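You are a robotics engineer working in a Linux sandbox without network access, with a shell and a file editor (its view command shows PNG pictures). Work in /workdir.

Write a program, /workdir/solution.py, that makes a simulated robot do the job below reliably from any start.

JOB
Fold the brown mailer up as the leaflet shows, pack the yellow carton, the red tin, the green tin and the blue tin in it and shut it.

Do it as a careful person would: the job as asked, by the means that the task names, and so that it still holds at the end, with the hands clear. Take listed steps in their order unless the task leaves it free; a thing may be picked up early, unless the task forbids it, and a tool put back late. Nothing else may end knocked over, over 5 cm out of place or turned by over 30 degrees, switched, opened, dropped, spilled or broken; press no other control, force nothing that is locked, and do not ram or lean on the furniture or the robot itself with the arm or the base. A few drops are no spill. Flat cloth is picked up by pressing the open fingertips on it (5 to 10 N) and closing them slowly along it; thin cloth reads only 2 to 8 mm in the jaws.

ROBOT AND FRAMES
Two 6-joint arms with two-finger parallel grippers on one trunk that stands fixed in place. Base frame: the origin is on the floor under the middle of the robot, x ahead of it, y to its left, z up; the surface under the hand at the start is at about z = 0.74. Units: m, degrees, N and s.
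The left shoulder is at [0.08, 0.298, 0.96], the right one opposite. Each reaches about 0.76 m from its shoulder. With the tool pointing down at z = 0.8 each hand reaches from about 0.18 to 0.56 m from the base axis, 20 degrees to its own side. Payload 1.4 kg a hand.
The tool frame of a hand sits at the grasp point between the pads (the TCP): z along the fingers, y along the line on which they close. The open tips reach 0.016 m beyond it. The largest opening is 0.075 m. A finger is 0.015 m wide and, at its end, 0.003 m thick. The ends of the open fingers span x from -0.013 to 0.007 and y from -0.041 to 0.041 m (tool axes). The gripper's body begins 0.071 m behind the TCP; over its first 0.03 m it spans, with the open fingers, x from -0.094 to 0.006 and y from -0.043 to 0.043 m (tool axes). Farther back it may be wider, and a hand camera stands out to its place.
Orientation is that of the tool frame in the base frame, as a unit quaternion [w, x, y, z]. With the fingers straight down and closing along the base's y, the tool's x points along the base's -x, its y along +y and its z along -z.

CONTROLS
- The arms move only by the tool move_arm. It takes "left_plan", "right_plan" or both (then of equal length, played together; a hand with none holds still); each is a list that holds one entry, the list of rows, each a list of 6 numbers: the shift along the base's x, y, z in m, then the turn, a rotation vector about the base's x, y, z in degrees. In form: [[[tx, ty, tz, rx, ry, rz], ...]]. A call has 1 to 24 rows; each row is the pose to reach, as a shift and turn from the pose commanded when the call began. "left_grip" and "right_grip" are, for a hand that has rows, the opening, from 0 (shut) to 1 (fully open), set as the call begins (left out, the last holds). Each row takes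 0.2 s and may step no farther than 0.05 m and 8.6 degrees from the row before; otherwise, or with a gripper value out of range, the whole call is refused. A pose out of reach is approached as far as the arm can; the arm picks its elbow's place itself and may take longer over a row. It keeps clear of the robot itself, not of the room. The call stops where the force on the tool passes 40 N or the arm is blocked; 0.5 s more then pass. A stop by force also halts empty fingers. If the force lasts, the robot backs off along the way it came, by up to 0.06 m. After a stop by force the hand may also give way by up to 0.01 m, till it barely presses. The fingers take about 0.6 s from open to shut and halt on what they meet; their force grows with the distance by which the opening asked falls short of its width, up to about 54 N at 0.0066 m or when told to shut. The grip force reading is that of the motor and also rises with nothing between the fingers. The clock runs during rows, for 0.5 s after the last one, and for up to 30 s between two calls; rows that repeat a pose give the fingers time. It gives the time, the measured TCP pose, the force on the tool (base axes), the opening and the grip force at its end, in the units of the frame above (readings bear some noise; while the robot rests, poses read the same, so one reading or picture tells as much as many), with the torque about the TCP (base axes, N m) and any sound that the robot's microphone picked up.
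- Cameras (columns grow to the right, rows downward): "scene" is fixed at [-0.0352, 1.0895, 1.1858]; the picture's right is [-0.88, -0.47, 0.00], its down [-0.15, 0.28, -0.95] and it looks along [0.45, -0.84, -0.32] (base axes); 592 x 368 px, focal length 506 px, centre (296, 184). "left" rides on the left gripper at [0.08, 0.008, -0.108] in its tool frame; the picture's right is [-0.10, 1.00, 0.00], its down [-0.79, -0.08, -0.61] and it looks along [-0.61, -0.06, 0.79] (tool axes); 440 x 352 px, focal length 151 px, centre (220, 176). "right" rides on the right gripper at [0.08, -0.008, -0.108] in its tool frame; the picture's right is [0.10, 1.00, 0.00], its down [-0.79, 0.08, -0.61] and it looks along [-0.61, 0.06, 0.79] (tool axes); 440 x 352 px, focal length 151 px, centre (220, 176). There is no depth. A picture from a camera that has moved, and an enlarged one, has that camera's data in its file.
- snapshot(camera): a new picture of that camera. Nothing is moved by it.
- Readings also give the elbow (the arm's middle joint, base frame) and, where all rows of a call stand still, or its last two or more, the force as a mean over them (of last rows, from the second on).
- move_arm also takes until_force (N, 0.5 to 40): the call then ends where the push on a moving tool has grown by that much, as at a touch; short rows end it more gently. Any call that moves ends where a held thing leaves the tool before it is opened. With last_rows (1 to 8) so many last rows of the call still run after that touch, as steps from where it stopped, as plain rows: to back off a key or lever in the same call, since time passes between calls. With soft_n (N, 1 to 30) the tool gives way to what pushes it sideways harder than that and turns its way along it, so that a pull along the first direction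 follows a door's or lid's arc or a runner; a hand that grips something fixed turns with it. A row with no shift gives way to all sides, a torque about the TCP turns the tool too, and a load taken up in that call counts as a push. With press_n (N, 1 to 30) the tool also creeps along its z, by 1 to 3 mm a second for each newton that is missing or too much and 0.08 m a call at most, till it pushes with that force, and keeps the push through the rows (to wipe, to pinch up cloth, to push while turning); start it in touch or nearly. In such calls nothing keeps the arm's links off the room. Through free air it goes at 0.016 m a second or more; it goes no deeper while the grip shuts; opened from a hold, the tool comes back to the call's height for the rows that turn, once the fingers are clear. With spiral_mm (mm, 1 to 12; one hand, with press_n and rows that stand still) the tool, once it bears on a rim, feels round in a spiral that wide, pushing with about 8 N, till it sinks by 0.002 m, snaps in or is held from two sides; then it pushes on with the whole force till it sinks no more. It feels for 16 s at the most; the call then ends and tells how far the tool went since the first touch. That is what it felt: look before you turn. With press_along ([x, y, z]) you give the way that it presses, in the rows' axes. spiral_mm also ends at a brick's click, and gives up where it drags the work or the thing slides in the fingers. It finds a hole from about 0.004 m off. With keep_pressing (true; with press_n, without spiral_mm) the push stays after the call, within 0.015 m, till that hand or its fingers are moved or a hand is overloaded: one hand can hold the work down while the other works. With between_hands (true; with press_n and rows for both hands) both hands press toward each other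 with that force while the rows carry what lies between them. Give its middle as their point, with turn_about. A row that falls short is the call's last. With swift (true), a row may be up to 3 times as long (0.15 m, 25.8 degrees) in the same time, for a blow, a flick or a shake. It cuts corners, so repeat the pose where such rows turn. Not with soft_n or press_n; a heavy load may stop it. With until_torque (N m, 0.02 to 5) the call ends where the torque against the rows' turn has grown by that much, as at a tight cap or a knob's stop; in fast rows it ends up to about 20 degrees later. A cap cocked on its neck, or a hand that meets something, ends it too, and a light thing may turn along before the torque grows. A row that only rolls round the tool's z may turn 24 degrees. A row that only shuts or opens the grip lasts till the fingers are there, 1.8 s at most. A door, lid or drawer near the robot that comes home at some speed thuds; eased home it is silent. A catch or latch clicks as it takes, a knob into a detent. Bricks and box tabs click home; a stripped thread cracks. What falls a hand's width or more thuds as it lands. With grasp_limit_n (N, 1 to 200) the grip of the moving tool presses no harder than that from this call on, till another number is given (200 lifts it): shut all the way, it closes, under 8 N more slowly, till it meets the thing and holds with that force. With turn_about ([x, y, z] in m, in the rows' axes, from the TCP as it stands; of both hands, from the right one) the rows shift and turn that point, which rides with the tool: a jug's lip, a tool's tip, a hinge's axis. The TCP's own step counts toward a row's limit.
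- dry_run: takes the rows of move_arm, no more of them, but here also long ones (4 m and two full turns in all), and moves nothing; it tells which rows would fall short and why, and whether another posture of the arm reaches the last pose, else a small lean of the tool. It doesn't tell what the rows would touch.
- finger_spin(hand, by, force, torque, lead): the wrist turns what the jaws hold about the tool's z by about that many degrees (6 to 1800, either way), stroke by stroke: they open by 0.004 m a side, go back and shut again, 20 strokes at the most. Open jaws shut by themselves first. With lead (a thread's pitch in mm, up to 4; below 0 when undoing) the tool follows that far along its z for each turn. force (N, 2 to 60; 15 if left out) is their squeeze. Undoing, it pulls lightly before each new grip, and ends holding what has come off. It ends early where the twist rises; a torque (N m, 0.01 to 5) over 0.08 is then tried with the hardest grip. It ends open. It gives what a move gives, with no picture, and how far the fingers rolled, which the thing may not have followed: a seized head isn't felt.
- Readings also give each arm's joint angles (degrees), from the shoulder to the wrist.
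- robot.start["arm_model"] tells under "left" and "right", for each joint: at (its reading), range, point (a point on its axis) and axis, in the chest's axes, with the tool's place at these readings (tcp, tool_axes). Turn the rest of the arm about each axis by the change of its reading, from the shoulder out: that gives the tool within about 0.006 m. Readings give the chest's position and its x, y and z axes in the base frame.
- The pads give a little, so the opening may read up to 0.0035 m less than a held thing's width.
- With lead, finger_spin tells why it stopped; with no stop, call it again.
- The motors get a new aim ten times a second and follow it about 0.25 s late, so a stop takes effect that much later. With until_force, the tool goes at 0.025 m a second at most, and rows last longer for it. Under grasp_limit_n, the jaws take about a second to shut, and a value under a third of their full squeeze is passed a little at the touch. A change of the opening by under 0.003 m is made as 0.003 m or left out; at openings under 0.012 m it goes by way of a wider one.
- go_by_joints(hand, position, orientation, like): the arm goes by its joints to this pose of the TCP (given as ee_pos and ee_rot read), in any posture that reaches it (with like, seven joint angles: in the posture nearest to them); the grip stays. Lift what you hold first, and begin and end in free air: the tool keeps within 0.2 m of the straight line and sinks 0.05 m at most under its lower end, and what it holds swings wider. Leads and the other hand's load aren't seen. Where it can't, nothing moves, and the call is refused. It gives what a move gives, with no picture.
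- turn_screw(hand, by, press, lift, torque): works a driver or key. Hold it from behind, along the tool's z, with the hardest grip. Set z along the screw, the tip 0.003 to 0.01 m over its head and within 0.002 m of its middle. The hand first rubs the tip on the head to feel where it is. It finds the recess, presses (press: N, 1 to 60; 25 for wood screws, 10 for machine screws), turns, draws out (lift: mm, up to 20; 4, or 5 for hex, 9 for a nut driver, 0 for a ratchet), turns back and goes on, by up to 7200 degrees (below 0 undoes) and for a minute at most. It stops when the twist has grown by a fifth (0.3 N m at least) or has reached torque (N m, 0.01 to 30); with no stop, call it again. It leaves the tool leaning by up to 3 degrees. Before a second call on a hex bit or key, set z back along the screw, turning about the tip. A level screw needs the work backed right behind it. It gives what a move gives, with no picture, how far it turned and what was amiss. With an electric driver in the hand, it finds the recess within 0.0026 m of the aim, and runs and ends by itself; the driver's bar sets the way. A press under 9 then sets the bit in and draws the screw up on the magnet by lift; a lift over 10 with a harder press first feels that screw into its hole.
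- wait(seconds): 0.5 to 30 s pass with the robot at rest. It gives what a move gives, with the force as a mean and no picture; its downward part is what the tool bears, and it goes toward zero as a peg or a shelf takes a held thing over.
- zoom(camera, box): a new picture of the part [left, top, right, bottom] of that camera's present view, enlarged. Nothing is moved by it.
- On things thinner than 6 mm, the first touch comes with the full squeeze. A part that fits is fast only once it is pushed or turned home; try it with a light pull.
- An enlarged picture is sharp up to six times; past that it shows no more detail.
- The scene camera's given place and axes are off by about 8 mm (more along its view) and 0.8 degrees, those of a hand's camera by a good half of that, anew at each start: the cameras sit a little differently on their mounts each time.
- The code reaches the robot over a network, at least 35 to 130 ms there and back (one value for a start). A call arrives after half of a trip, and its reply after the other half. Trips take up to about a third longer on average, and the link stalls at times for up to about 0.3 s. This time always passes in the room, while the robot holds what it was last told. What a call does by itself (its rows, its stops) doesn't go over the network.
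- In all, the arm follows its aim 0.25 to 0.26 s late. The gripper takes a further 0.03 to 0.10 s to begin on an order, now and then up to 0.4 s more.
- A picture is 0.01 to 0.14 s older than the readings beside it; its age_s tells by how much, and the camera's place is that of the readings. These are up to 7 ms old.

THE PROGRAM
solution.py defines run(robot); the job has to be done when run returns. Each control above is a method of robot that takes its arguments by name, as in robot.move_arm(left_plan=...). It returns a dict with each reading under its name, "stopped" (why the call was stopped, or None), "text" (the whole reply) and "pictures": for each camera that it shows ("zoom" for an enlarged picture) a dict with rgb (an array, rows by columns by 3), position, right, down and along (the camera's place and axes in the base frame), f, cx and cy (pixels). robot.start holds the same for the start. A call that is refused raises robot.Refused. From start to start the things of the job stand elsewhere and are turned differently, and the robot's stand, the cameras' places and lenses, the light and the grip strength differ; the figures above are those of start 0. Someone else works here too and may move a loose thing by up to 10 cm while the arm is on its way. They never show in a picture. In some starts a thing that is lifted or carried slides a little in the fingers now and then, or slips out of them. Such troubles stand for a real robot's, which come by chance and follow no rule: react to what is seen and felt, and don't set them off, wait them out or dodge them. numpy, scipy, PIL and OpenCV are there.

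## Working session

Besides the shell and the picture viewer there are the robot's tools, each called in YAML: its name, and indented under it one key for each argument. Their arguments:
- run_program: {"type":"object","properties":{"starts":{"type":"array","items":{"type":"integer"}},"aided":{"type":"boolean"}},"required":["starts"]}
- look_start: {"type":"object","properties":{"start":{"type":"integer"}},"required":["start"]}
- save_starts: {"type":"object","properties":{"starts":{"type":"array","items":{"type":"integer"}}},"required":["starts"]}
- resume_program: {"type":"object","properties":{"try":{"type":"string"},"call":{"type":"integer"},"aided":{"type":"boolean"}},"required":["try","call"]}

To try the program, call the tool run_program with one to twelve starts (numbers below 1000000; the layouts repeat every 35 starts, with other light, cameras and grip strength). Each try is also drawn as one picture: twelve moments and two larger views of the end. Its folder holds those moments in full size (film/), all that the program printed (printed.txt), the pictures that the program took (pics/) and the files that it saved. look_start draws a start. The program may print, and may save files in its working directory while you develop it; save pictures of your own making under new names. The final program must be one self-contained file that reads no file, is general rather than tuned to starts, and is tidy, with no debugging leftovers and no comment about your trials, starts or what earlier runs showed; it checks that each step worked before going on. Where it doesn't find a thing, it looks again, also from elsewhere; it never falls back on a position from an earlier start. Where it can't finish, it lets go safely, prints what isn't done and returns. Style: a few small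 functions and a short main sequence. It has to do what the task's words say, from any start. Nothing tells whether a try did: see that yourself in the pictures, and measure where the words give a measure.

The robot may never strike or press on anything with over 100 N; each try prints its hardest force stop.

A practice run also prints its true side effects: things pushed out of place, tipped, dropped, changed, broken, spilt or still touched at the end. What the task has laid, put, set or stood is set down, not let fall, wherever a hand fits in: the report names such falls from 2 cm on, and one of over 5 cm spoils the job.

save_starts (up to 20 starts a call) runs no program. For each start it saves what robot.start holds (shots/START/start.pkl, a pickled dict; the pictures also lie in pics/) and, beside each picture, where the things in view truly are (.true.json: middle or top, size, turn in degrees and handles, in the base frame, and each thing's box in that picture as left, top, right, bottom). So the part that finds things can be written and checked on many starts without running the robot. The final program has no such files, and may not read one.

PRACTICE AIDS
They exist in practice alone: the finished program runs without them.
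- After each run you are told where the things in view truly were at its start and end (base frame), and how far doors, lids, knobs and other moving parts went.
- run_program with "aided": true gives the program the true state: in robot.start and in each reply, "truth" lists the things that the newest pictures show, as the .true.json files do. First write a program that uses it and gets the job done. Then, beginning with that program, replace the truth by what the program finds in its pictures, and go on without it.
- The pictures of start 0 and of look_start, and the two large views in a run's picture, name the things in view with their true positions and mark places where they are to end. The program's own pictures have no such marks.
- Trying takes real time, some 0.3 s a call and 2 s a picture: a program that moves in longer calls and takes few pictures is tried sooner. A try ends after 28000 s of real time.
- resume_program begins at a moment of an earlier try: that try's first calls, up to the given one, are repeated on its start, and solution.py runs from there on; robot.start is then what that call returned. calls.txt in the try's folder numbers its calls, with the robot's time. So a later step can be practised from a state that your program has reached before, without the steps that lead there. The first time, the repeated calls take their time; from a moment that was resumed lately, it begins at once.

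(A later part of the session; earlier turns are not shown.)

```bash
cd /workdir && cat src/70_strokes.py src/80_folding.py
```

```text
# ---------------------------------------------------------------- planning strokes

def touch(R, point, normal, tip=TIP):
    """Tool poses that lay the fingertips on a surface at this point; the normal points to the fingers' side."""
    return pose(point + (np.abs(normal @ R) @ TIP_HALF)[..., None] * normal - R @ tip, R)


def choices(*families):
    """Every mix of some families of values, with its cost; a family maps values to costs."""
    for mix in itertools.product(*[family.items() for family in families]):
        yield *[value for value, _ in mix], sum(cost for _, cost in mix)


def near(best, step, count, cost):
    """A family of values round the best one, which cost more with each step."""
    return {best + i * step: abs(i) * cost for i in range(-count, count + 1)}


class Stroke:
    """A way of one tool, with the shape that the mailer has at each of its poses."""

    def __init__(self, arm, tools, shapes, gaps, score):
        self.arm, self.tools, self.shapes, self.gaps, self.score = arm, tools, shapes, gaps, score
        self.place = shapes[0].place

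    def balls(self):
        balls = [coarse(self.arm.balls(q, gap)) for q, gap in zip(self.arm.joints_for(self.tools), self.gaps)]
        return [np.concatenate(part) for part in zip(*balls)]

    def follow(self, mailer):
        """Go along with a small shift of the mailer."""
        if not within(self.place, mailer.place, 0.01, 4):
            raise Failed('the mailer keeps moving')
        self.tools, self.place = mailer.place @ inv(self.place) @ self.tools, mailer.place


def rank(cell, arm, ways, shapes, gap=0, touched=(), ignored=(), beside=None, count=1, depth=0.03):
    """The best of these ways (pairs of cost and poses): within reach, with room all round, and cheap.

    The last `depth` of the fingers may meet the touched panels. beside holds balls to keep clear of.
    """
    if not ways:
        return []
    cost, tools = (np.array(column) for column in zip(*ways))
    joints, gap = arm.joints_for(tools), np.broadcast_to(gap, len(shapes))
    reach = joint_room(joints).min(1) - np.maximum(np.abs(np.diff(joints, axis=1)).max((1, 2), initial=0) - 90, 0)
    cost = cost + np.maximum(15 - reach, 0) * 0.5 + cell.random.uniform(0, cell.variety, len(cost))
    order, strokes = [i for i in np.argsort(cost, kind='stable') if reach[i] > 3], []
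    others = [name for name in PANELS if name not in touched and name not in ignored]
    for first in range(0, len(order), 40):
        keep = np.array(order[first:first + 40])
        if len(strokes) >= count and strokes[count - 1].score > 12 - cost[keep[0]]:
            break
        room = np.full(len(keep), 0.012)
        for step in np.argsort(np.arange(len(shapes)) % 3, kind='stable'):
            centres, radii = balls = arm.balls(joints[keep, step], gap[step])
            back = np.r_[np.tile(TIP[2] - FINGER[:, 2], 2), np.ones(len(radii) - 2 * len(FINGER))]
            gaps = [cell.fixed_gaps(balls), (centres[..., 2] - TABLE - radii)[:, back > 0.03].min(1) * 2,
                    (shapes[step].clearance(centres[:, back > depth], touched) - radii[back > depth]).min(1),
                    (shapes[step].clearance(centres, others) - radii).min(1)]
            if beside is not None:
                gaps.append((ball_gaps(coarse(balls), beside) - 0.014) / 2)
            room = np.min([room] + gaps, 0)
            keep, room = keep[room > 0], room[room > 0]
            if not len(keep):
                break
        strokes += [Stroke(arm, tools[i], shapes, gap, left * 1000 - cost[i]) for i, left in zip(keep, room)]
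        strokes.sort(key=lambda stroke: -stroke.score)
    return strokes[:count]


def chain(cell, arm, steps, shapes, **rules):
    """The best ways that take one of the poses of each step (pairs of cost and pose), with little change from step to step."""
    chains, totals, last = [[]], np.zeros(1), None
    for ways, shape in zip(steps, shapes):
        options = rank(cell, arm, [(cost, [tool]) for cost, tool in ways], [shape], count=len(ways), **rules)
        if not options:
            return []
        joints, scores = arm.joints_for(np.array([option.tools[0] for option in options])), [option.score for option in options]
        change = np.abs(joints[:, None] - (joints[:, None] if last is None else last)).max(-1)
        table = totals + np.array(scores)[:, None] - change / 5 - 1000 * (change > 28)
        chains, totals, last = [chains[i] + [option] for i, option in zip(table.argmax(1), options)], table.max(1), joints
    return [Stroke(arm, np.array([step.tools[0] for step in chains[i]]), shapes, chains[i][0].gaps.repeat(len(shapes)),
                   min(step.score for step in chains[i])) for i in np.argsort(-totals)[:3] if totals[i] > -500]


def flat_panels(shapes):
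    return [name for name in PANELS if all(shape.frames[name][2, 2] > 0.995 for shape in shapes)]


def side_turn(arm, lean, pitch):
    """The hand leaning to its own side of the mailer, and pitched toward the robot, with the jaws across the side wall."""
    return rot(Y, -pitch * (1 - lean / 54)) @ leaning(lean, arm.side * 90, 90 - 90 * arm.side)


def side_choices():
    return choices(near(0, 0.0125, 2, 1.5), {0: 0, 7: 1, 14: 2, 21: 3.5, 28: 5})


# ---------------------------------------------------------------- holding and sliding the mailer

def approach(cell, stroke, way=None):
    """Come to just short of a stroke's first pose, along the fingers or this way, and see that the mailer is still there."""
    arm, way = stroke.arm, -stroke.tools[0][:3, 2] if way is None else way
    cell.travel(arm, moved(stroke.tools[0], 0.03 * way), stroke.gaps[0])
    if not cell.other(arm).push.any() and not cell.look():
        raise Failed('the mailer is not where it was')
    stroke.follow(cell.mailer)
    cell.follow(arm, [moved(stroke.tools[0], 0.008 * way)], rest=1)
    cell.settle(arm)


def press_down(cell, arm, tool, force):
    """From just above, press the fingertips down at this pose. Returns how much higher they rest."""
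    arm.push = -2 * Z
    cell.follow(arm, [moved(tool, -0.001 * Z)], pace=0.004, rest=1)
    arm.push = -7 * Z
    cell.follow(arm, [tool], rest=1)
    higher = arm.tip[2] - apply(tool, TIP)[2]
    for share in (0.6, 1):
        arm.push = -max(share * force, 7) * Z
        cell.follow(arm, [moved(tool, higher * Z)], rest=1)
    return higher


def let_go(cell, arm, way, gap=None):
    """Stop pushing, open to this gap, and draw the hand away."""
    arm.slacken()
    if gap is not None:
        cell.follow(arm, [arm.aim], grip=gap, rest=3, grasp_limit_n=200)
    cell.follow(arm, [arm.aim, moved(arm.aim, way)], pace=0.015)


def withdraw(cell, arm):
    let_go(cell, arm, -0.05 * arm.tool[:3, 2], min(arm.gap + 0.02, FULL_GAP) if arm.gap > 0.001 else None)


class Press:
    """A hold with the open fingertips on the flat card, at some mix of these places; the first ones are the best."""

    def __init__(self, us, vs):
        self.spots = {(u, v): 100 * (abs(u - us[0]) + abs(v - vs[0])) for u in us for v in vs}

    def ways(self, cell, arm, shapes, beside):
        turns, flat = list(choices(near(0, 15, 12, 0), near(0, 12, 3, 1.5))), flat_panels(shapes)
        R, costs = np.array([rot(Z, spin) @ rot(Y, pitch) @ DOWN for spin, pitch, _ in turns]), np.array([cost for *_, cost in turns])
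        place, back, holds = shapes[0].place, pose(-np.r_[np.zeros(len(shapes)), 0.04, 0.08][:, None] * Z), []
        for gap in (FULL_GAP, 0.045):
            ways = []
            for (u, v), extra in self.spots.items():
                tips = [u, v, 0] + np.array([1, -1])[:, None, None] * R[:, :, 1] * (gap / 2 + 0.002)
                borne = np.any([(PANELS[name].beyond(tips) < -0.005).all(0) for name in flat], 0) & cell.borne(apply(place, tips)).all(0)
                ways += [(cost + extra + 70 * (FULL_GAP - gap), place @ tool @ back)
                         for cost, tool in zip(costs[borne], touch(R[borne], np.array([u, v, CARD]), Z))]
            holds += rank(cell, arm, ways, shapes + shapes[:1] * 2, gap, flat, beside=beside, depth=0.02)
        return holds

    def take(self, cell, hold):
        approach(cell, hold, Z)
        press_down(cell, hold.arm, hold.tools[0], 23)

    def leave(self, cell, arm):
        let_go(cell, arm, -0.08 * arm.tool[:3, 2])


class Pinch:
    """A hold with a finished side wall, or else the front wall, between the jaws."""

    def grips(self, arm):
        grips = [(cost, side_turn(arm, 0, pitch), (along, arm.side * 0.0998, 0.014)) for along, pitch, cost in side_choices()]
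        return grips + [(cost + 5, rot(X, -arm.side * tilt) @ rot(Z, spin) @ DOWN, (-0.0645, arm.side * along, 0.028 + abs(tilt) / 5000))
                        for along, tilt, spin, cost in choices(near(0.035, 0.015, 2, 0.5), near(10, 10, 4, 0.5), {90: 0, -90: 0})]

    def ways(self, cell, arm, shapes, beside=None):
        shapes = shapes[:1] + shapes + shapes[-1:]
        places = np.array([shape.frames['back'] for shape in shapes]) @ inv(Mailer(np.eye(4), {'back': 90}).frames['back'])
        places = moved(places, np.r_[0.061, [0] * (len(shapes) - 2), 0.061][:, None] * Z)
        return rank(cell, arm, [(cost, places @ touch(R, np.array(point), Z)) for cost, R, point in self.grips(arm)], shapes, 0.026,
                    ignored=[arm.name + ' back ear'], beside=beside)

    def take(self, cell, hold):
        approach(cell, hold, Z)
        arm, astride = hold.arm, hold.tools[1:2]
        cell.follow(arm, astride, rest=1)
        cell.settle(arm)
        cell.follow(arm, astride, grip=0, rest=4, grasp_limit_n=50)
        arm.push = -12 * Z
        cell.follow(arm, hold.tools[2:3], pace=0.003, rest=1)
        cell.mailer = cell.mailer.folded({'back': 90})
        cell.look()

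    def leave(self, cell, arm):
        let_go(cell, arm, 0.075 * Z, 0.03)


class EarPinch(Pinch):
    """A hold with a back ear between the jaws, which keeps the back wall upright."""

    def grips(self, arm):
        return [(cost, side_turn(arm, 0, pitch), (along, arm.side * 0.101, 0.016))
                for along, pitch, cost in choices(near(0.025, 0.006, 1, 1), near(28, 7, 2, 0.5))]


def drag_ways(cell, shapes):
    """A way for each hand to draw the blank through these shapes with its fingertips on a side panel."""
    strokes = []
    for arm in cell.arms.values():
        ways = [(cost, [shape.place @ touch(leaning(lean, toward, spin), np.array([u, v * arm.side, CARD]), Z) for shape in shapes])
                for u, v, lean, toward, spin, cost in choices(near(0, 0.04, 1, 2), near(0.135, 0.06, 1, 2), {0: 0, 15: 3},
                                                              near(0, 90, 2, 0), near(0, 30, 5, 0))]
        ways = [(cost, tools) for cost, tools in ways if cell.borne(np.array(tools)[:, :3, 3]).all()]
        strokes += rank(cell, arm, ways, shapes, touched=flat_panels(shapes), beside=strokes[0].balls() if strokes else None, depth=0.02)
    return strokes * (len(strokes) == 2)


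def drag(cell, strokes):
    cell.park(strokes[1].arm)
    for stroke in strokes:
        cell.travel(stroke.arm, moved(stroke.tools[0], 0.03 * Z), 0)
    for stroke in strokes:
        approach(cell, stroke, Z)
        stroke.tools = moved(stroke.tools, press_down(cell, stroke.arm, stroke.tools[0], 9) * Z)
    for stroke in strokes:
        way = unit(apply(stroke.tools[-1], TIP) - apply(stroke.tools[-3], TIP))
        stroke.arm.push, stroke.tools[-1] = -9 * Z + 3 * way, moved(stroke.tools[-1], 0.004 * way)
    for steps in ([1, 2], [3, 4], [5, 6], [6]):
        cell.follow_both({stroke.arm: stroke.tools[steps] for stroke in strokes})
        for stroke in strokes:
            cell.make_up(stroke.arm, [1, 1, 0, 1, 1, 1])
    for arm in cell.arms.values():
        arm.slacken()
    cell.follow_both({arm: [arm.aim, moved(arm.aim, 0.05 * Z)] for arm in cell.arms.values()}, pace=0.015)


def pull_ways(cell, shapes):
    """The best way for a hand to draw the box through these shapes by a wall."""
    return sorted([way for arm in cell.arms.values() for way in Pinch().ways(cell, arm, shapes[:1] + shapes)], key=lambda way: way.score)[-1:]


def pull(cell, strokes):
    hold, = strokes
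    cell.park(cell.other(hold.arm))
    Pinch().take(cell, hold)
    hold.arm.push = -3 * Z
    cell.follow(hold.arm, hold.tools[3:-1], rest=1)
    Pinch().leave(cell, hold.arm)


# ---------------------------------------------------------------- the strokes that fold the walls

def pry_ways(cell, arm, name, width, alongs, best):
    """Ways to pinch a flat panel between its edge and the card behind its crease, and to roll it up."""
    mailer, strokes = cell.mailer.folded({name: 0}), []
    out, axis = mailer.way(name, PANELS[name].out), mailer.way(name, PANELS[name].axis)
    for roll in (50, 42, 36, 30):
        rolls, ways = np.linspace(-1.5, roll, 5), []
        for along, lean, sign, cost in choices(alongs, near(0, 8, 5, 2), {1: 0, -1: 0}):
            point = mailer.point(name, along, width - 0.069, CARD / 2)
            start = touch(rot(out, lean) @ axes(-Z, np.cross(sign * out, -Z)), point, Z, TIP - sign * 0.0355 * Y)
            if cell.borne(point + FULL_GAP * out):
                ways.append((cost + abs(best - roll) / 2, [turn_about(point, axis, a) @ start for a in rolls]))
        shapes = [mailer.folded({name: max(a, 0) * 1.1}) for a in rolls]
        strokes += rank(cell, arm, ways, shapes, FULL_GAP, list(PANELS), depth=0.02)
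    return strokes


def pry_up(cell, stroke, force):
    """Give a flat panel a lasting bend, so that a finger fits under it."""
    approach(cell, stroke, Z)
    arm, roll = stroke.arm, offset(*stroke.tools[[0, -1]])[3:]
    out = unit(np.cross(Z, roll))
    inward = -np.sign(stroke.tools[0][:3, 1] @ out) * Y
    press_down(cell, arm, stroke.tools[0], force)
    start, arm.lead, arm.push_at = arm.tool, np.zeros(6), TIP + 0.02 * inward
    cell.follow(arm, [start], rest=1)
    cell.follow(arm, [start], grip=0.05, rest=5, grasp_limit_n=0.65 * force)
    start, gap, arm.push = arm.tool, arm.gap, -24 * Z
    pivot = apply(start, TIP + gap / 2 * inward)
    for share in (0.25, 0.5, 0.75, 1, 0.5):
        R, arm.push_at = rot(roll, share * np.linalg.norm(roll)) @ start[:3, :3], TIP + arm.gap / 2 * inward
        cell.follow(arm, [pose(pivot + (gap - arm.gap) / 2 * out - R @ arm.push_at, R)], pace=0.006)
    arm.slacken()
    cell.follow(arm, [arm.aim, moved(arm.aim, 0.002 * Z)], grip=FULL_GAP, rest=2, grasp_limit_n=200)
    let_go(cell, arm, -0.04 * arm.tool[:3, 2])


def lay_on(shape, name, turn, along, out):
    """The pose in which the shut fingers touch a panel's outer face, with their tips as near as may be to this point."""
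    normal = -shape.way(name, Z)
    tool = touch(shape.place[:3, :3] @ turn, shape.point(name, along, out, -CARD / 2), normal)
    balls = hand_balls(0)[:2 * len(FINGER)]
    local = apply(inv(shape.frames[name]) @ tool, balls[:, :3])
    return moved(tool, normal * (local[:, 2] + balls[:, 3])[PANELS[name].beyond(local) < 0.001].max(initial=0))


def skim(mailer, turn, u, v):
    """The pose with the fingertips just clear of the table at this place."""
    return touch(mailer.place[:3, :3] @ turn, apply(mailer.place, [u, v, 0.003]), Z)


def front_wall_ways(cell, arm):
    """Ways to slip the shut fingers under the front wall's edge, and to carry it up and over."""
    mailer, rest = cell.mailer, cell.mailer.angles['front']
    bends = [rest, rest, *np.linspace(rest + 10, 130, 7), 143, 154]
    shapes = [mailer.folded({'front': bend}) for bend in bends]
    edge = apply(inv(mailer.place), mailer.point('front', 0, 0.0646))[0]
    ways = []
    for along, lean, turned, spin, cost in choices(near(arm.side * 0.045, 0.03, 1, 1), near(52, 6, 2, 2.5), near(0, 12, 3, 1.5),
                                                   {0: 0, 180: 0}):
        turns = [leaning(np.interp(bend, (60, 138), (lean, 35)), 180 + turned, spin) for bend in bends]
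        path = [lay_on(shape, 'front', turn, along, 0.0646 - min(bend / 2000, 0.018)) for shape, turn, bend in zip(shapes, turns, bends)]
        entry = ([skim(mailer, turns[0], edge + u, along) for u in (-0.008, min(rest / 2500, 0.012))] if rest < 45
                 else [moved(path[0], mailer.way('front', -air * Z)) for air in (0.012, 0.004)])
        ways.append((cost, entry + path[2:]))
    return rank(cell, arm, ways, shapes, touched=['front'], depth=0.075, count=3)


def lid_lift_ways(cell, arm):
    """Ways to slip the shut fingers under a wing from the side, up to its root, and to lift the lid by it."""
    mailer, side = cell.mailer, arm.side
    shapes = [mailer.folded({'back': bend, 'lid': 0.15 * bend}) for bend in (0, 0, 0, 15, 35, 60, 88)]
    ways = []
    for lean, turned, cost in choices(near(55, 5, 1, 2), near(0, 12, 2, 1.5)):
        turn = leaning(lean, side * (90 + turned), 90 - 90 * side)
        entry = [skim(mailer, turn, 0.195, side * v) for v in (0.156, 0.12, 0.088)]
        ways.append((cost, entry + [moved(entry[2], shape.point('lid', 0, 0.0664) - shapes[0].point('lid', 0, 0.0664))
                                    for shape in shapes[3:]]))
    return rank(cell, arm, ways, shapes, touched=['lid', 'back'], ignored=[arm.name + ' wing'], count=3)


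def back_wall_ways(cell, arm):
    """Ways to bring the shut fingers behind the half-raised lid from the side, and to fold the back wall far over."""
    mailer, side, rest = cell.mailer, arm.side, cell.mailer.angles['back']
    bends = [rest, rest, *np.linspace(rest + 8, 154, 8)]
    shapes = [mailer.folded({'back': bend, 'lid': 4 if bend > rest else min(mailer.angles['lid'], 0)}) for bend in bends]
    ways = []
    for lean, toward, spin, cost in choices(near(52, 6, 1, 0), near(65, 15, 3, 0), near(0, 30, 6, 0)):
        path = [lay_on(shape, 'lid', leaning(np.interp(bend, (90, 154), (lean, 28)), side * toward, spin), side * 0.073, 0.018)
                for shape, bend in zip(shapes, bends)]
        aside = [moved(path[0], mailer.way('lid', [0, side * v, -0.008])) for v in (0.05, 0)]
        ways.append((cost, aside + path[2:]))
    return rank(cell, arm, ways, shapes, touched=['lid', 'back', arm.name + ' wing'], count=3, depth=0.04)


def ear_ways(cell, arm, end):
    """Ways to push an ear round its crease with the shut fingertips, low down and from the side."""
    mailer, name, sign = cell.mailer, f'{arm.name} {end} ear', -1 if end == 'front' else 1
    rest = mailer.angles[name]
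    bends = [rest - 11, rest, *np.linspace(rest + 20, 146, 6)]
    shapes, steps = [mailer.folded({name: bend}) for bend in bends], []
    for shape, bend in zip(shapes, bends):
        best, ways = np.interp(bend, (0, 140), (58, 105)), []
        for lean, toward, spin, cost in choices(near(46, 8, 2, 0.7), near(best, 13, 2, 0.7), near(0, 20, 9, 0)):
            tool = lay_on(shape, name, leaning(lean, arm.side * (90 - sign * (90 - toward)), spin), -sign * 0.019, 0.04)
            air = -apply(inv(shape.frames[name]) @ tool, TIP)[2]
            ways.append((cost + (500 if bend < 50 else 150) * max(air - 0.008, 0), tool))
        steps.append(ways)
    return chain(cell, arm, steps, shapes[1:2] + shapes[1:], touched=[name], depth=0.06)


def upright_ways(cell, arm, name):
    """Ways to push the front or back wall upright from outside."""
    mailer, sign = cell.mailer, -1 if name == 'front' else 1
    shapes, ways = [mailer.folded({name: bend}) for bend in (min(mailer.angles[name], 84) - 8, 84, 93)], []
    for along, lean, toward, spin, cost in choices(near(0.065, 0.015, 1, 1), near(25, 12, 2, 0.7), near(50, 25, 2, 0.5), near(0, 30, 6, 0)):
        turn = leaning(lean, arm.side * (90 - sign * (90 - toward)), spin)
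        ways.append((cost, [lay_on(shape, name, turn, arm.side * along, 0.045) for shape in shapes]))
    return rank(cell, arm, ways, [mailer] + shapes[1:], touched=[name], count=3, depth=0.04)


def sweep(cell, stroke, free, back, most=0.5, way=None, lag=0.03, seconds=9):
    """Play a stroke whose first poses meet no load, stay at its end while the crease sets, and go some poses back."""
    approach(cell, stroke, way)
    arm, tools = stroke.arm, stroke.tools
    cell.follow(arm, tools[:free], pace=0.006)
    cell.shove(arm, [*tools[free:], tools[-1]], most, lag)
    cell.robot.wait(seconds=seconds)
    arm.slacken()
    cell.follow(arm, tools[::-1][1:back + 1])
    let_go(cell, arm, -0.06 * arm.tool[:3, 2])


def flap_ways(cell, arm, name, points, far, rest):
    """Ways to pinch a wing or the tuck at one of these points of the blank, to turn it to the far angles, and back to rest."""
    mailer = cell.mailer
    shapes = [mailer] + [mailer.folded({hinge: np.interp(step, (0, 4, 6), (mailer.angles[hinge], far[hinge], rest[hinge])) for hinge in far})
                         for step in range(7)]
    ways = []
    for (u, v), slant, sign, cost in choices(points, near(45, 15, 4, 0.5), {1: 0, -1: 0}):
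        z = rot(Z, slant * arm.side) @ -X
        R = axes(z, np.cross(sign * Z, z))
        grip = pose([u, v * arm.side, CARD / 2] - R @ TIP, R)
        ways.append((cost, [mailer.frames[name] @ grip @ pose(-0.037 * Z)] + [shape.frames[name] @ grip for shape in shapes[1:]]))
    return rank(cell, arm, ways, shapes, [0.03, 0.03] + [0.003] * 6, ignored=[name], count=4)


def turn_flap(cell, stroke):
    approach(cell, stroke)
    arm, tools = stroke.arm, stroke.tools
    cell.follow(arm, tools[1:2], rest=1)
    cell.follow(arm, tools[1:2], grip=0, rest=4, grasp_limit_n=40)
    cell.shove(arm, tools[2:6], 0.5)
    cell.robot.wait(seconds=8)
    cell.shove(arm, tools[6:], 0.5)
    let_go(cell, arm, -0.05 * arm.tool[:3, 2], 0.03)


# Raising a side, step by step: the angles of its outer, top and inner creases, how far from the inner crease the
# fingertips touch, the hand's lean, and its push (N).
RAISE = [(5, 1, 30, 0.05, 54, 0), (20, 3, 36, 0.044, 54, 0), (40, 4, 36, 0.034, 50, 0), (62, 5, 34, 0.02, 42, 0),
         (80, 5, 33, 0.009, 35, 0), (90, 8, 36, 0.009, 30, 4), (90, 25, 38, 0.009, 26, 10), (90, 50, 40, 0.009, 20, 14),
         (90, 75, 42, 0.009, 14, 14), (90, 90, 45, 0.009, 10, 12)]
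# Rolling it over with the jaws astride: the same, but with the air at the outer fingertip in place of a push.
ROLL = [(68, 62, 28, 0.044, 36, 0.014), (80, 60, 27, 0.044, 36, 0.001), (90, 60, 27, 0.044, 30, 0), (90, 72, 34, 0.044, 25, 0),
        (90, 80, 42, 0.044, 21, 0), (90, 85, 52, 0.048, 16, 0), (90, 87, 63, 0.053, 10, 0), (90, 87, 74, 0.058, 2, 0),
        (90, 90, 90, 0.058, 0, 0)]


def side_angles(side, outer, top, inner):
    return {side + ' outer': outer, side + ' top': top, side + ' inner': inner}


def side_shape(mailer, side, outer, top, inner):
    ears = {f'{side} {end} ear': max(mailer.angles[f'{side} {end} ear'], outer) for end in ('front', 'back')}
    return mailer.folded(side_angles(side, outer, top, inner) | ears | {'back': 90})


def rank_side(cell, arm, ways, shapes, gaps=0):
    return rank(cell, arm, ways, shapes, gaps, [arm.name + ' inner'], depth=0.075, count=3,
                ignored=[f'{arm.name} {part}' for part in ('outer', 'top', 'front ear', 'back ear')])


def side_raise_ways(cell, arm):
    """Ways to slip the shut fingers under an inner wall, to raise the side, and to bend its narrow top over the ears."""
    mailer, name = cell.mailer, arm.name + ' inner'
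    shapes = [side_shape(mailer, arm.name, *step[:3]) for step in RAISE]
    edge, ways = max(abs(apply(inv(mailer.place), mailer.point(name, 0, 0.0633))[1]), 0.23), []
    for along, pitch, cost in side_choices():
        turns = [side_turn(arm, step[4], pitch) for step in RAISE]
        ways.append((cost, [skim(mailer, turns[0], along, arm.side * (edge + v)) for v in (0.008, -0.012)]
                     + [lay_on(shape, name, turn, along, step[3]) for shape, turn, step in zip(shapes, turns, RAISE)]))
    return rank_side(cell, arm, ways, [mailer, mailer.folded({'back': 90})] + shapes)


def raise_side(cell, stroke):
    approach(cell, stroke, Z)
    arm, tools = stroke.arm, stroke.tools
    cell.follow(arm, tools[1:2], pace=0.006)
    for tool, shape, (*_, force) in zip(tools[2:], stroke.shapes[2:], RAISE):
        arm.push = force * shape.way(arm.name + ' inner', Z)
        cell.shove(arm, [tool], 0.6, rest=1)
    cell.robot.wait(seconds=5)
    arm.slacken()
    out = cell.mailer.way('base', arm.side * Y)
    cell.follow(arm, [moved(arm.aim, rise * Z + way * out) for rise, way in ((0, 0), (0.012, 0.01), (0.02, 0.04), (0.04, 0.06))])


def side_roll_ways(cell, arm):
    """Ways to roll a raised side's inner wall down with one finger while the other bears on the outer wall, and to squeeze."""
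    mailer, inner, outer = cell.mailer, arm.name + ' inner', arm.name + ' outer'
    shapes = [mailer] + [side_shape(mailer, arm.name, *step[:3]) for step in ROLL]
    ways = []
    for along, pitch, cost in side_choices():
        path, gaps = [], []
        for shape, (*_, radius, lean, air) in zip(shapes, [(0.044, 38, 0.05), *ROLL]):
            R = mailer.place[:3, :3] @ side_turn(arm, lean, pitch)
            point, outward = shape.point(inner, along, radius, -CARD / 2), -shape.way(outer, Z)
            gap = (shape.point(outer, 0, 0, -CARD / 2 - air) - point) @ outward / abs(R[:, 1] @ outward)
            gaps.append(min(gap, FULL_GAP))
            path.append(pose(point - R @ (TIP - arm.side * gaps[-1] / 2 * Y), R))
        ways.append((cost, [moved(path[0], -0.008 * mailer.way(inner, Z))] + path[1:]))
    return rank_side(cell, arm, ways, shapes, gaps)


def roll_side(cell, stroke):
    """Roll the side over and squeeze it, and then press on its ridge to send the tabs home."""
    approach(cell, stroke)
    arm, tools = stroke.arm, stroke.tools
    for tool, gap in zip(tools[1:-1], stroke.gaps[1:]):
        cell.shove(arm, [tool], 0.4, grip=gap, grasp_limit_n=15)
    cell.follow(arm, [blend(tools[-2], tools[-1], 0.5)], grip=0, rest=4, grasp_limit_n=15)
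    cell.follow(arm, tools[-1:], grip=0, rest=5, grasp_limit_n=35)
    flat = 0.006 < arm.gap < 0.0115
    let_go(cell, arm, 0.08 * Z, 0.03)
    if flat:
        along = apply(inv(stroke.place) @ tools[-1], TIP)[0]
        ridge = touch(tools[-1][:3, :3], apply(stroke.place, [along, arm.side * 0.098, 0.068]), Z)
        cell.follow(arm, [moved(ridge, 0.015 * Z)], grip=0, rest=4)
        cell.settle(arm)
        press_down(cell, arm, ridge, 24)
        let_go(cell, arm, 0.04 * Z)
```

```bash
cd /workdir && cat src/85_closing.py src/86_steps.py src/88_main.py
```

```text
# ---------------------------------------------------------------- shutting

def astride(R, point, toward, gap):
    """The pose with the tip of one pad at a point, and the other pad a gap away on this side of it."""
    return pose(point - R @ (TIP - np.sign(R[:, 1] @ toward) * gap / 2 * Y), R)


def wing_ways(cell, arm, bend=154, radius=0.037):
    """Ways to push a wing round with one finger, and to squeeze it toward the lid, which the other finger backs."""
    mailer, name = cell.mailer, arm.name + ' wing'
    rest, back = mailer.angles[name], -mailer.way('lid', Z)
    bends = np.r_[rest - 14, np.linspace(rest, 90, 4), 110, 128, 144, bend]
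    shapes = [mailer.folded({name: max(a, rest)}) for a in bends]
    points = [mailer.folded({name: a}).point(name, -0.02, radius, -CARD / 2 - 0.003 * (a < 70)) for a in bends]
    gaps = [0.05 if a <= 90 else (mailer.point('lid', 0, 0, -CARD / 2) - point) @ back + max(130 - a, 0) / 4000 for a, point in zip(bends, points)]
    ways = []
    for lean, toward, spin, cost in choices(near(65, 10, 2, 0.7), near(90, 8, 2, 1.5), {90: 0, -90: 0}):
        R = mailer.place[:3, :3] @ leaning(lean, arm.side * toward, spin)
        ways.append((cost, [astride(R, point, back, gap) for point, gap in zip(points, gaps)]))
    return rank(cell, arm, ways, shapes, gaps, [name, 'lid'], count=3, depth=0.075)


def fold_wing(cell, stroke):
    approach(cell, stroke)
    arm, steps = stroke.arm, list(zip(stroke.tools, stroke.gaps))
    for tool, gap in steps[1:] + steps[-1:]:
        cell.shove(arm, [tool], 0.6, grip=gap, pace=0.005, rest=1)
    cell.robot.wait(seconds=8)
    for tool, gap in steps[-2:-6:-1]:
        cell.follow(arm, [tool], grip=gap)
    let_go(cell, arm, -0.04 * arm.tool[:3, 2])


def shut_ways(cell, arm):
    """Ways to take lid and tuck between the jaws, to squeeze the tuck in, and to bring the lid down with the rear finger."""
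    mailer, crease = cell.mailer, cell.mailer.way('lid', Y)
    lid, tuck = mailer.angles['lid'], mailer.angles['tuck']
    steps = [(lid, tuck), (lid, tuck), (max(lid, 18), tuck + 8), (max(lid, 20), 90), (max(lid, 20), 108), (max(lid, 40), 108),
             (60, 108), (71, 106), (73, 100), (77, 97), (84, 93), (89, 90)]
    shapes = [mailer.folded({'lid': a, 'tuck': b}) for a, b in steps]
    on_tuck, on_lid = (np.array([shape.point(name, 0, out, -CARD / 2) for shape in shapes]) for name, out in (('tuck', 0.04), ('lid', 0.085)))
    chords = on_lid - on_tuck
    chords[:2] = chords[2] + 0.004 * unit(chords[2])
    chords[8:] = [gap * mailer.way('base', [cosd(slope), 0, sind(slope)]) for gap, slope in ((0.05, 16), (0.052, 0), (0.056, -6), (0.056, -8))]
    on_tuck[8:] = on_lid[8:] - chords[8:]
    gaps, ways = np.linalg.norm(chords, axis=1), []
    for along, lean, spin, cost in choices(near(0, 0.02, 2, 1), near(0, 12, 3, 1), {1: 0, -1: 0}):
        path = []
        for point, across, gap in zip(on_tuck, unit(chords), gaps):
            z = rot(across, lean) @ np.cross(crease, across)
            path.append(astride(axes(z, np.cross(spin * across, z)), point + along * crease, across, gap))
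        ways.append((cost, [path[0] @ pose(-0.02 * Z)] + path[1:]))
    return rank(cell, arm, ways, shapes, gaps, ['lid', 'tuck', 'front'], count=3, depth=0.02)


def shut_lid(cell, stroke):
    approach(cell, stroke)
    arm, tools = stroke.arm, stroke.tools
    for tool, gap in zip(tools[1:], stroke.gaps[1:]):
        cell.shove(arm, [tool], 0.6, grip=gap, pace=0.005, rest=1)
    rear = np.sign(tools[-1][:3, 1] @ cell.mailer.way('base', X)) * Y
    arm.lead, arm.push, arm.push_at = arm.lead / 2, -10 * Z, TIP + arm.gap / 2 * rear
    cell.follow(arm, tools[-1:], rest=2)
    cell.robot.wait(seconds=15)
    let_go(cell, arm, 0.06 * Z)


# ---------------------------------------------------------------- the steps of the leaflet

class Fold:
    """One step: the hands and strokes that can do it, the other hand's hold, and the crease angles that it leaves.

    It has worked where the first of these creases stands within the span, and is needless where that angle is also enough.
    """

    def __init__(self, what, hands, ways, play, hold, leaves, span, locks=(), enough=-180):
        self.what, self.hands, self.ways, self.play, self.hold = what, hands, ways, play, hold
        self.leaves, self.span, self.locks, self.enough = leaves, span, locks, enough

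    def angle(self, mailer):
        return mailer.angles[next(iter(self.leaves))]

    def needless(self, mailer):
        return max(self.span[0], self.enough) <= self.angle(mailer) <= self.span[1]

    def plan(self, cell):
        """The best stroke with its hold, and their score; None where there is no way."""
        strokes, plans = [stroke for name in self.hands for stroke in self.ways(cell, cell.arms[name])], []
        for stroke in sorted(strokes, key=lambda stroke: -stroke.score):
            if self.hold is None:
                return stroke.score, stroke, None
            if not plans or stroke.score + 6 > max(plan[0] for plan in plans):
                plans += [(stroke.score + hold.score, stroke, hold)
                          for hold in self.hold.ways(cell, cell.other(stroke.arm), stroke.shapes, stroke.balls())]
        return max(plans, key=lambda plan: plan[0], default=None)

    def do(self, cell, stroke, hold):
        """Play the stroke, clear the hands away, and look at what came of it. Tells whether it has worked."""
        busy, played = (hold or stroke).arm, False
        cell.park(cell.other(busy))
        try:
            if hold:
                self.hold.take(cell, hold)
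                busy = stroke.arm
            self.play(cell, stroke)
            played = True
        except Failed:
            withdraw(cell, busy)
        if hold and busy is stroke.arm:
            self.hold.leave(cell, hold.arm)
        spans = {name: (min(a, cell.mailer.angles[name]) - 12, max(a, cell.mailer.angles[name]) + 12) for name, a in self.leaves.items()}
        cell.mailer = cell.mailer.folded(self.leaves if played else {})
        cell.inspect(spans)
        if not played or not self.span[0] <= self.angle(cell.mailer) <= self.span[1]:
            return False
        cell.mailer = cell.mailer.folded(dict.fromkeys(self.locks, 90))
        cell.loose -= set(self.locks)
        return True


class Pry(Fold):
    """A step that only has to get a panel's edge off the table, by whichever crease."""

    def __init__(self, name, width, alongs, roll, force, rest):
        super().__init__('pry up the ' + name, SIDE, partial(pry_ways, name=name, width=width, alongs=alongs, best=roll),
                         partial(pry_up, force=force), None, {name: rest}, (10, 360))

    def angle(self, mailer):
        return sum(mailer.angles[name] for name in lineage(*self.leaves))


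def ear(side, end):
    return Fold(f'turn in the {side} {end} ear', [side], partial(ear_ways, end=end), partial(sweep, free=2, back=4, lag=0.01),
                Press((0, -0.02, 0.02), SIDE[side] * np.array([0, -0.03, -0.06])), {f'{side} {end} ear': 84, end: 82}, (62, 120))


def upright(name, enough):
    return Fold(f'set the {name} wall upright', SIDE, partial(upright_ways, name=name), partial(sweep, free=1, back=2, way=Z, seconds=20),
                Press((0, -0.02, 0.02), (0, -0.04, 0.04)), {name: 87}, (77, 105), enough=enough)


def side_wall(side, hold):
    locks = [*side_angles(side, 90, 90, 90), side + ' front ear', side + ' back ear', 'front', 'back']
    return [Fold(f'raise the {side} side', [side], side_raise_ways, raise_side, hold, side_angles(side, 50, 50, 24), (35, 100)),
            Fold(f'roll over the {side} side', [side], side_roll_ways, roll_side, hold, side_angles(side, 90, 90, 90), (80, 100), locks)]


def wing(side):
    return Fold(f'fold the {side} wing', [side], wing_ways, fold_wing, Pinch(), {side + ' wing': 93}, (84, 112))


END_WALLS = [
    Pry('right wing', 0.0568, near(0.017, 0.012, 1, 2), 42, 25, 17),
    Pry('front', 0.0646, {-0.05: 0, 0.05: 0, -0.075: 2, 0.075: 2}, 50, 27, 26),
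    Fold('fold up the front wall', SIDE, front_wall_ways, partial(sweep, free=2, back=5, most=1.3, way=Z, seconds=25),
         Press((0.04, 0.055), (0, -0.04, 0.04)), {'front': 87, 'left front ear': -20, 'right front ear': -20}, (77, 105)),
    Fold('lift the lid', ['right'], lid_lift_ways, partial(sweep, free=3, back=2, way=Z),
         Press((0, -0.015), (0.03, 0.06, 0)), {'back': 50, 'lid': 4, 'right wing': 25}, (36, 105)),
    Fold('fold up the back wall', ['right'], back_wall_ways, partial(sweep, free=2, back=5, most=1.3, seconds=25),
         Press((0, 0.02, -0.02), (0.19, 0.205)), {'back': 88, 'right wing': 20, 'left back ear': -17, 'right back ear': -17}, (77, 105)),
    Fold('straighten the right wing', ['right'],
         partial(flap_ways, name='right wing', points={(0.205, 0.127): 0}, far={'right wing': -24}, rest={'right wing': -2}), turn_flap,
         Press((0, -0.02, 0.02), (0.06, 0.03, 0.15)), {'right wing': -2}, (-20, 8))]
SIDE_WALLS = [
    *[Pry(side + ' inner', 0.0643, {0: 0, -0.008: 1}, 42, 25, 18) for side in SIDE],
    upright('back', 78), upright('front', 78),
    *[ear(side, end) for side in SIDE for end in ('back', 'front')],
    upright('front', 87), *side_wall('left', EarPinch()), *side_wall('right', Pinch())]
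FLAPS = [
    wing('left'), wing('right'),
    Fold('fold the tuck', SIDE, partial(flap_ways, name='tuck', points={(0.278, 0.06): 0, (0.278, 0.04): 1, (0.278, 0.02): 2},
                                        far={'tuck': 105, 'lid': -40}, rest={'tuck': 62, 'lid': 8}), turn_flap,
         Pinch(), {'tuck': 62, 'lid': -3}, (48, 95))]
LID = [Fold('shut the lid', SIDE, shut_ways, shut_lid, None, {'lid': 90, 'tuck': 90}, (84, 100))]


# ---------------------------------------------------------------- the job

def places(xs, ys, yaws):
    """Places for the mailer, the best first; the arguments are families of values with costs."""
    return [on_table(x, y, yaw) for x, y, yaw, _ in sorted(choices(xs, ys, yaws), key=lambda mix: mix[-1])]


def next_stop(cell, goal):
    """Where the mailer can slide to on its way to the goal: the goal itself, a place short of the leaflet, or None."""
    def free(start, end):
        room = [cell.room_at(shape.rim()).min() for shape in cell.mailer.at(start).slid(end, 9)]
        return min(room) > min(room[0] - 0.004, 0.012) and room[-1] > 0.012 and cell.borne(end[:3, 3], 0.07)

    here, way = cell.mailer.place, offset(cell.mailer.place, goal)
    shares = sorted(itertools.product((1, 0.6, 0.3, 0), (1, 1.4), (1, 0.5, 0)), key=lambda share: np.abs(np.subtract(share, 1)).sum())
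    stops = (shifted(here, way * [x, y, 0, 0, 0, yaw]) for x, y, yaw in shares)
    return next((stop for stop in stops if free(stop, goal) and free(here, stop)), None) if free(goal, goal) else None


def rehearse(cell, folds, place):
    """How many of these folds could be done in turn with the mailer at this place and the goods out of the way."""
    stage = copy.copy(cell)
    stage.mailer, stage.items, stage.variety = cell.mailer.at(place), {}, 0
    for count, fold in enumerate(folds):
        if not fold.needless(stage.mailer):
            if fold.plan(stage) is None:
                return count
            stage.mailer = stage.mailer.folded(fold.leaves | dict.fromkeys(fold.locks, 90))
    return len(folds)


def choose_place(cell, folds, candidates):
    """The number of the first place at which all of these folds can be done, or else the most of them."""
    counts = {}
    for number, place in enumerate(candidates):
        if next_stop(cell, place) is not None:
            counts[number] = rehearse(cell, folds, place)
            if counts[number] == len(folds) or len(counts) > 8 and any(counts.values()):
                break
    if not any(counts.values()):
        raise Failed(f'there is no room to {folds[0].what}')
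    return max(counts, key=counts.get)


def bring(cell, goal):
    """Slide the mailer to a place, with the goods out of its way."""
    for _ in range(6):
        stop = next_stop(cell, goal)
        if stop is not None and clear_away(cell, cell.mailer.slid(stop, 7) + [cell.mailer.at(goal)]):
            cell.inspect()
        if stop is None or within(cell.mailer.place, goal, 0.012, 3):
            return
        ways, play = (pull_ways, pull) if cell.mailer.angles['left outer'] > 80 else (drag_ways, drag)
        paths = (cell.mailer.slid(blend(cell.mailer.place, stop, share), 7) for share in (1, 0.6, 0.3))
        strokes = next(filter(None, (ways(cell, shapes) for shapes in paths)), None)
        if strokes is None:
            return
        try:
            play(cell, strokes)
            cell.mailer = strokes[0].shapes[-1]
        except Failed:
            back_off(cell)
        cell.inspect()


def attempt(cell, fold, place, plan):
    """Try a fold once, by this plan or else after bringing the mailer to this place. Tells whether it has worked."""
    try:
        if not plan:
            bring(cell, place)
            plan = fold.plan(cell)
        return bool(plan) and fold.do(cell, *plan[1:])
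    except Failed:
        back_off(cell)
        cell.inspect()
        return False


def work(cell, folds, candidates):
    """Do these folds in turn, moving the mailer where it leaves no room; after a failure, go over them anew in other ways."""
    number, place, failures, untried = 0, None, [0] * len(folds), [list(candidates) for _ in folds]
    while number < len(folds):
        fold, cell.variety = folds[number], min(3 * failures[number], 9)
        if not fold.needless(cell.mailer):
            plan = place is not None and within(cell.mailer.place, place, 0.03, 10) and fold.plan(cell)
            if not plan:
                place = untried[number].pop(choose_place(cell, folds[number:], untried[number]))
            if not attempt(cell, fold, place, plan):
                failures[number] += 1
                if failures[number] > 7:
                    raise Failed(f'the hands did not manage to {fold.what}')
                number = -1
        number += 1
    cell.variety = 0


def find_things(cell):
    calibrate(cell)
    locate(cell, GOODS)
    cell.inspect()


def fold_walls(cell):
    work(cell, END_WALLS, places({0.39: 0, 0.41: 1, 0.37: 1, 0.355: 3}, {-0.1: 0, -0.06: 0.6, -0.14: 0.5, -0.18: 2}, {-42: 0, -50: 0.7, -36: 1.2}))
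    work(cell, SIDE_WALLS, places({0.39: 0, 0.405: 1.5, 0.375: 1.4, 0.35: 3}, near(-0.07, 0.04, 3, 0.5), {1: 0, 8: 1.5, -7: 2, 16: 4}))


def pack(cell):
    missing = list(GOODS)
    for _ in range(3):
        for name in missing:
            move_item(cell, name, spots_inside(cell, name), partial(inside, cell.mailer))
        missing = not_packed(cell)
        if not missing:
            cell.items = {}
            return cell.inspect()
        locate(cell, missing)
    raise Failed(f'the {missing[0]} does not stay in the box')


def shut(cell):
    work(cell, FLAPS, [cell.mailer.place] + places(near(0.36, 0.02, 2, 1), near(-0.07, 0.04, 2, 0.5), near(0, 12, 1, 1.5)))
    work(cell, LID, places(near(0.36, 0.02, 2, 1), {-0.03: 0, -0.07: 0.5, -0.11: 2}, {-40: 0, -50: 0.7, -30: 1.2}))


def let_be(cell):
    """Let go of everything, and bring the hands clear as far as may be."""
    try:
        back_off(cell)
        for arm in cell.arms.values():
            cell.park(arm)
    except Failed:
        print('The hands could not be brought clear.')


JOB = {'finding the things': find_things, 'folding the mailer': fold_walls, 'packing it': pack, 'shutting it': shut}


def run(robot):
    cell, left = Cell(robot), list(JOB)
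    try:
        for step in JOB.values():
            step(cell)
            left.pop(0)
    except (Failed, robot.Refused) as why:
        print(f'Stopped, as {why}. Not done: {", ".join(left)}.')
        if cell.mailer is not None:
            let_be(cell)
```

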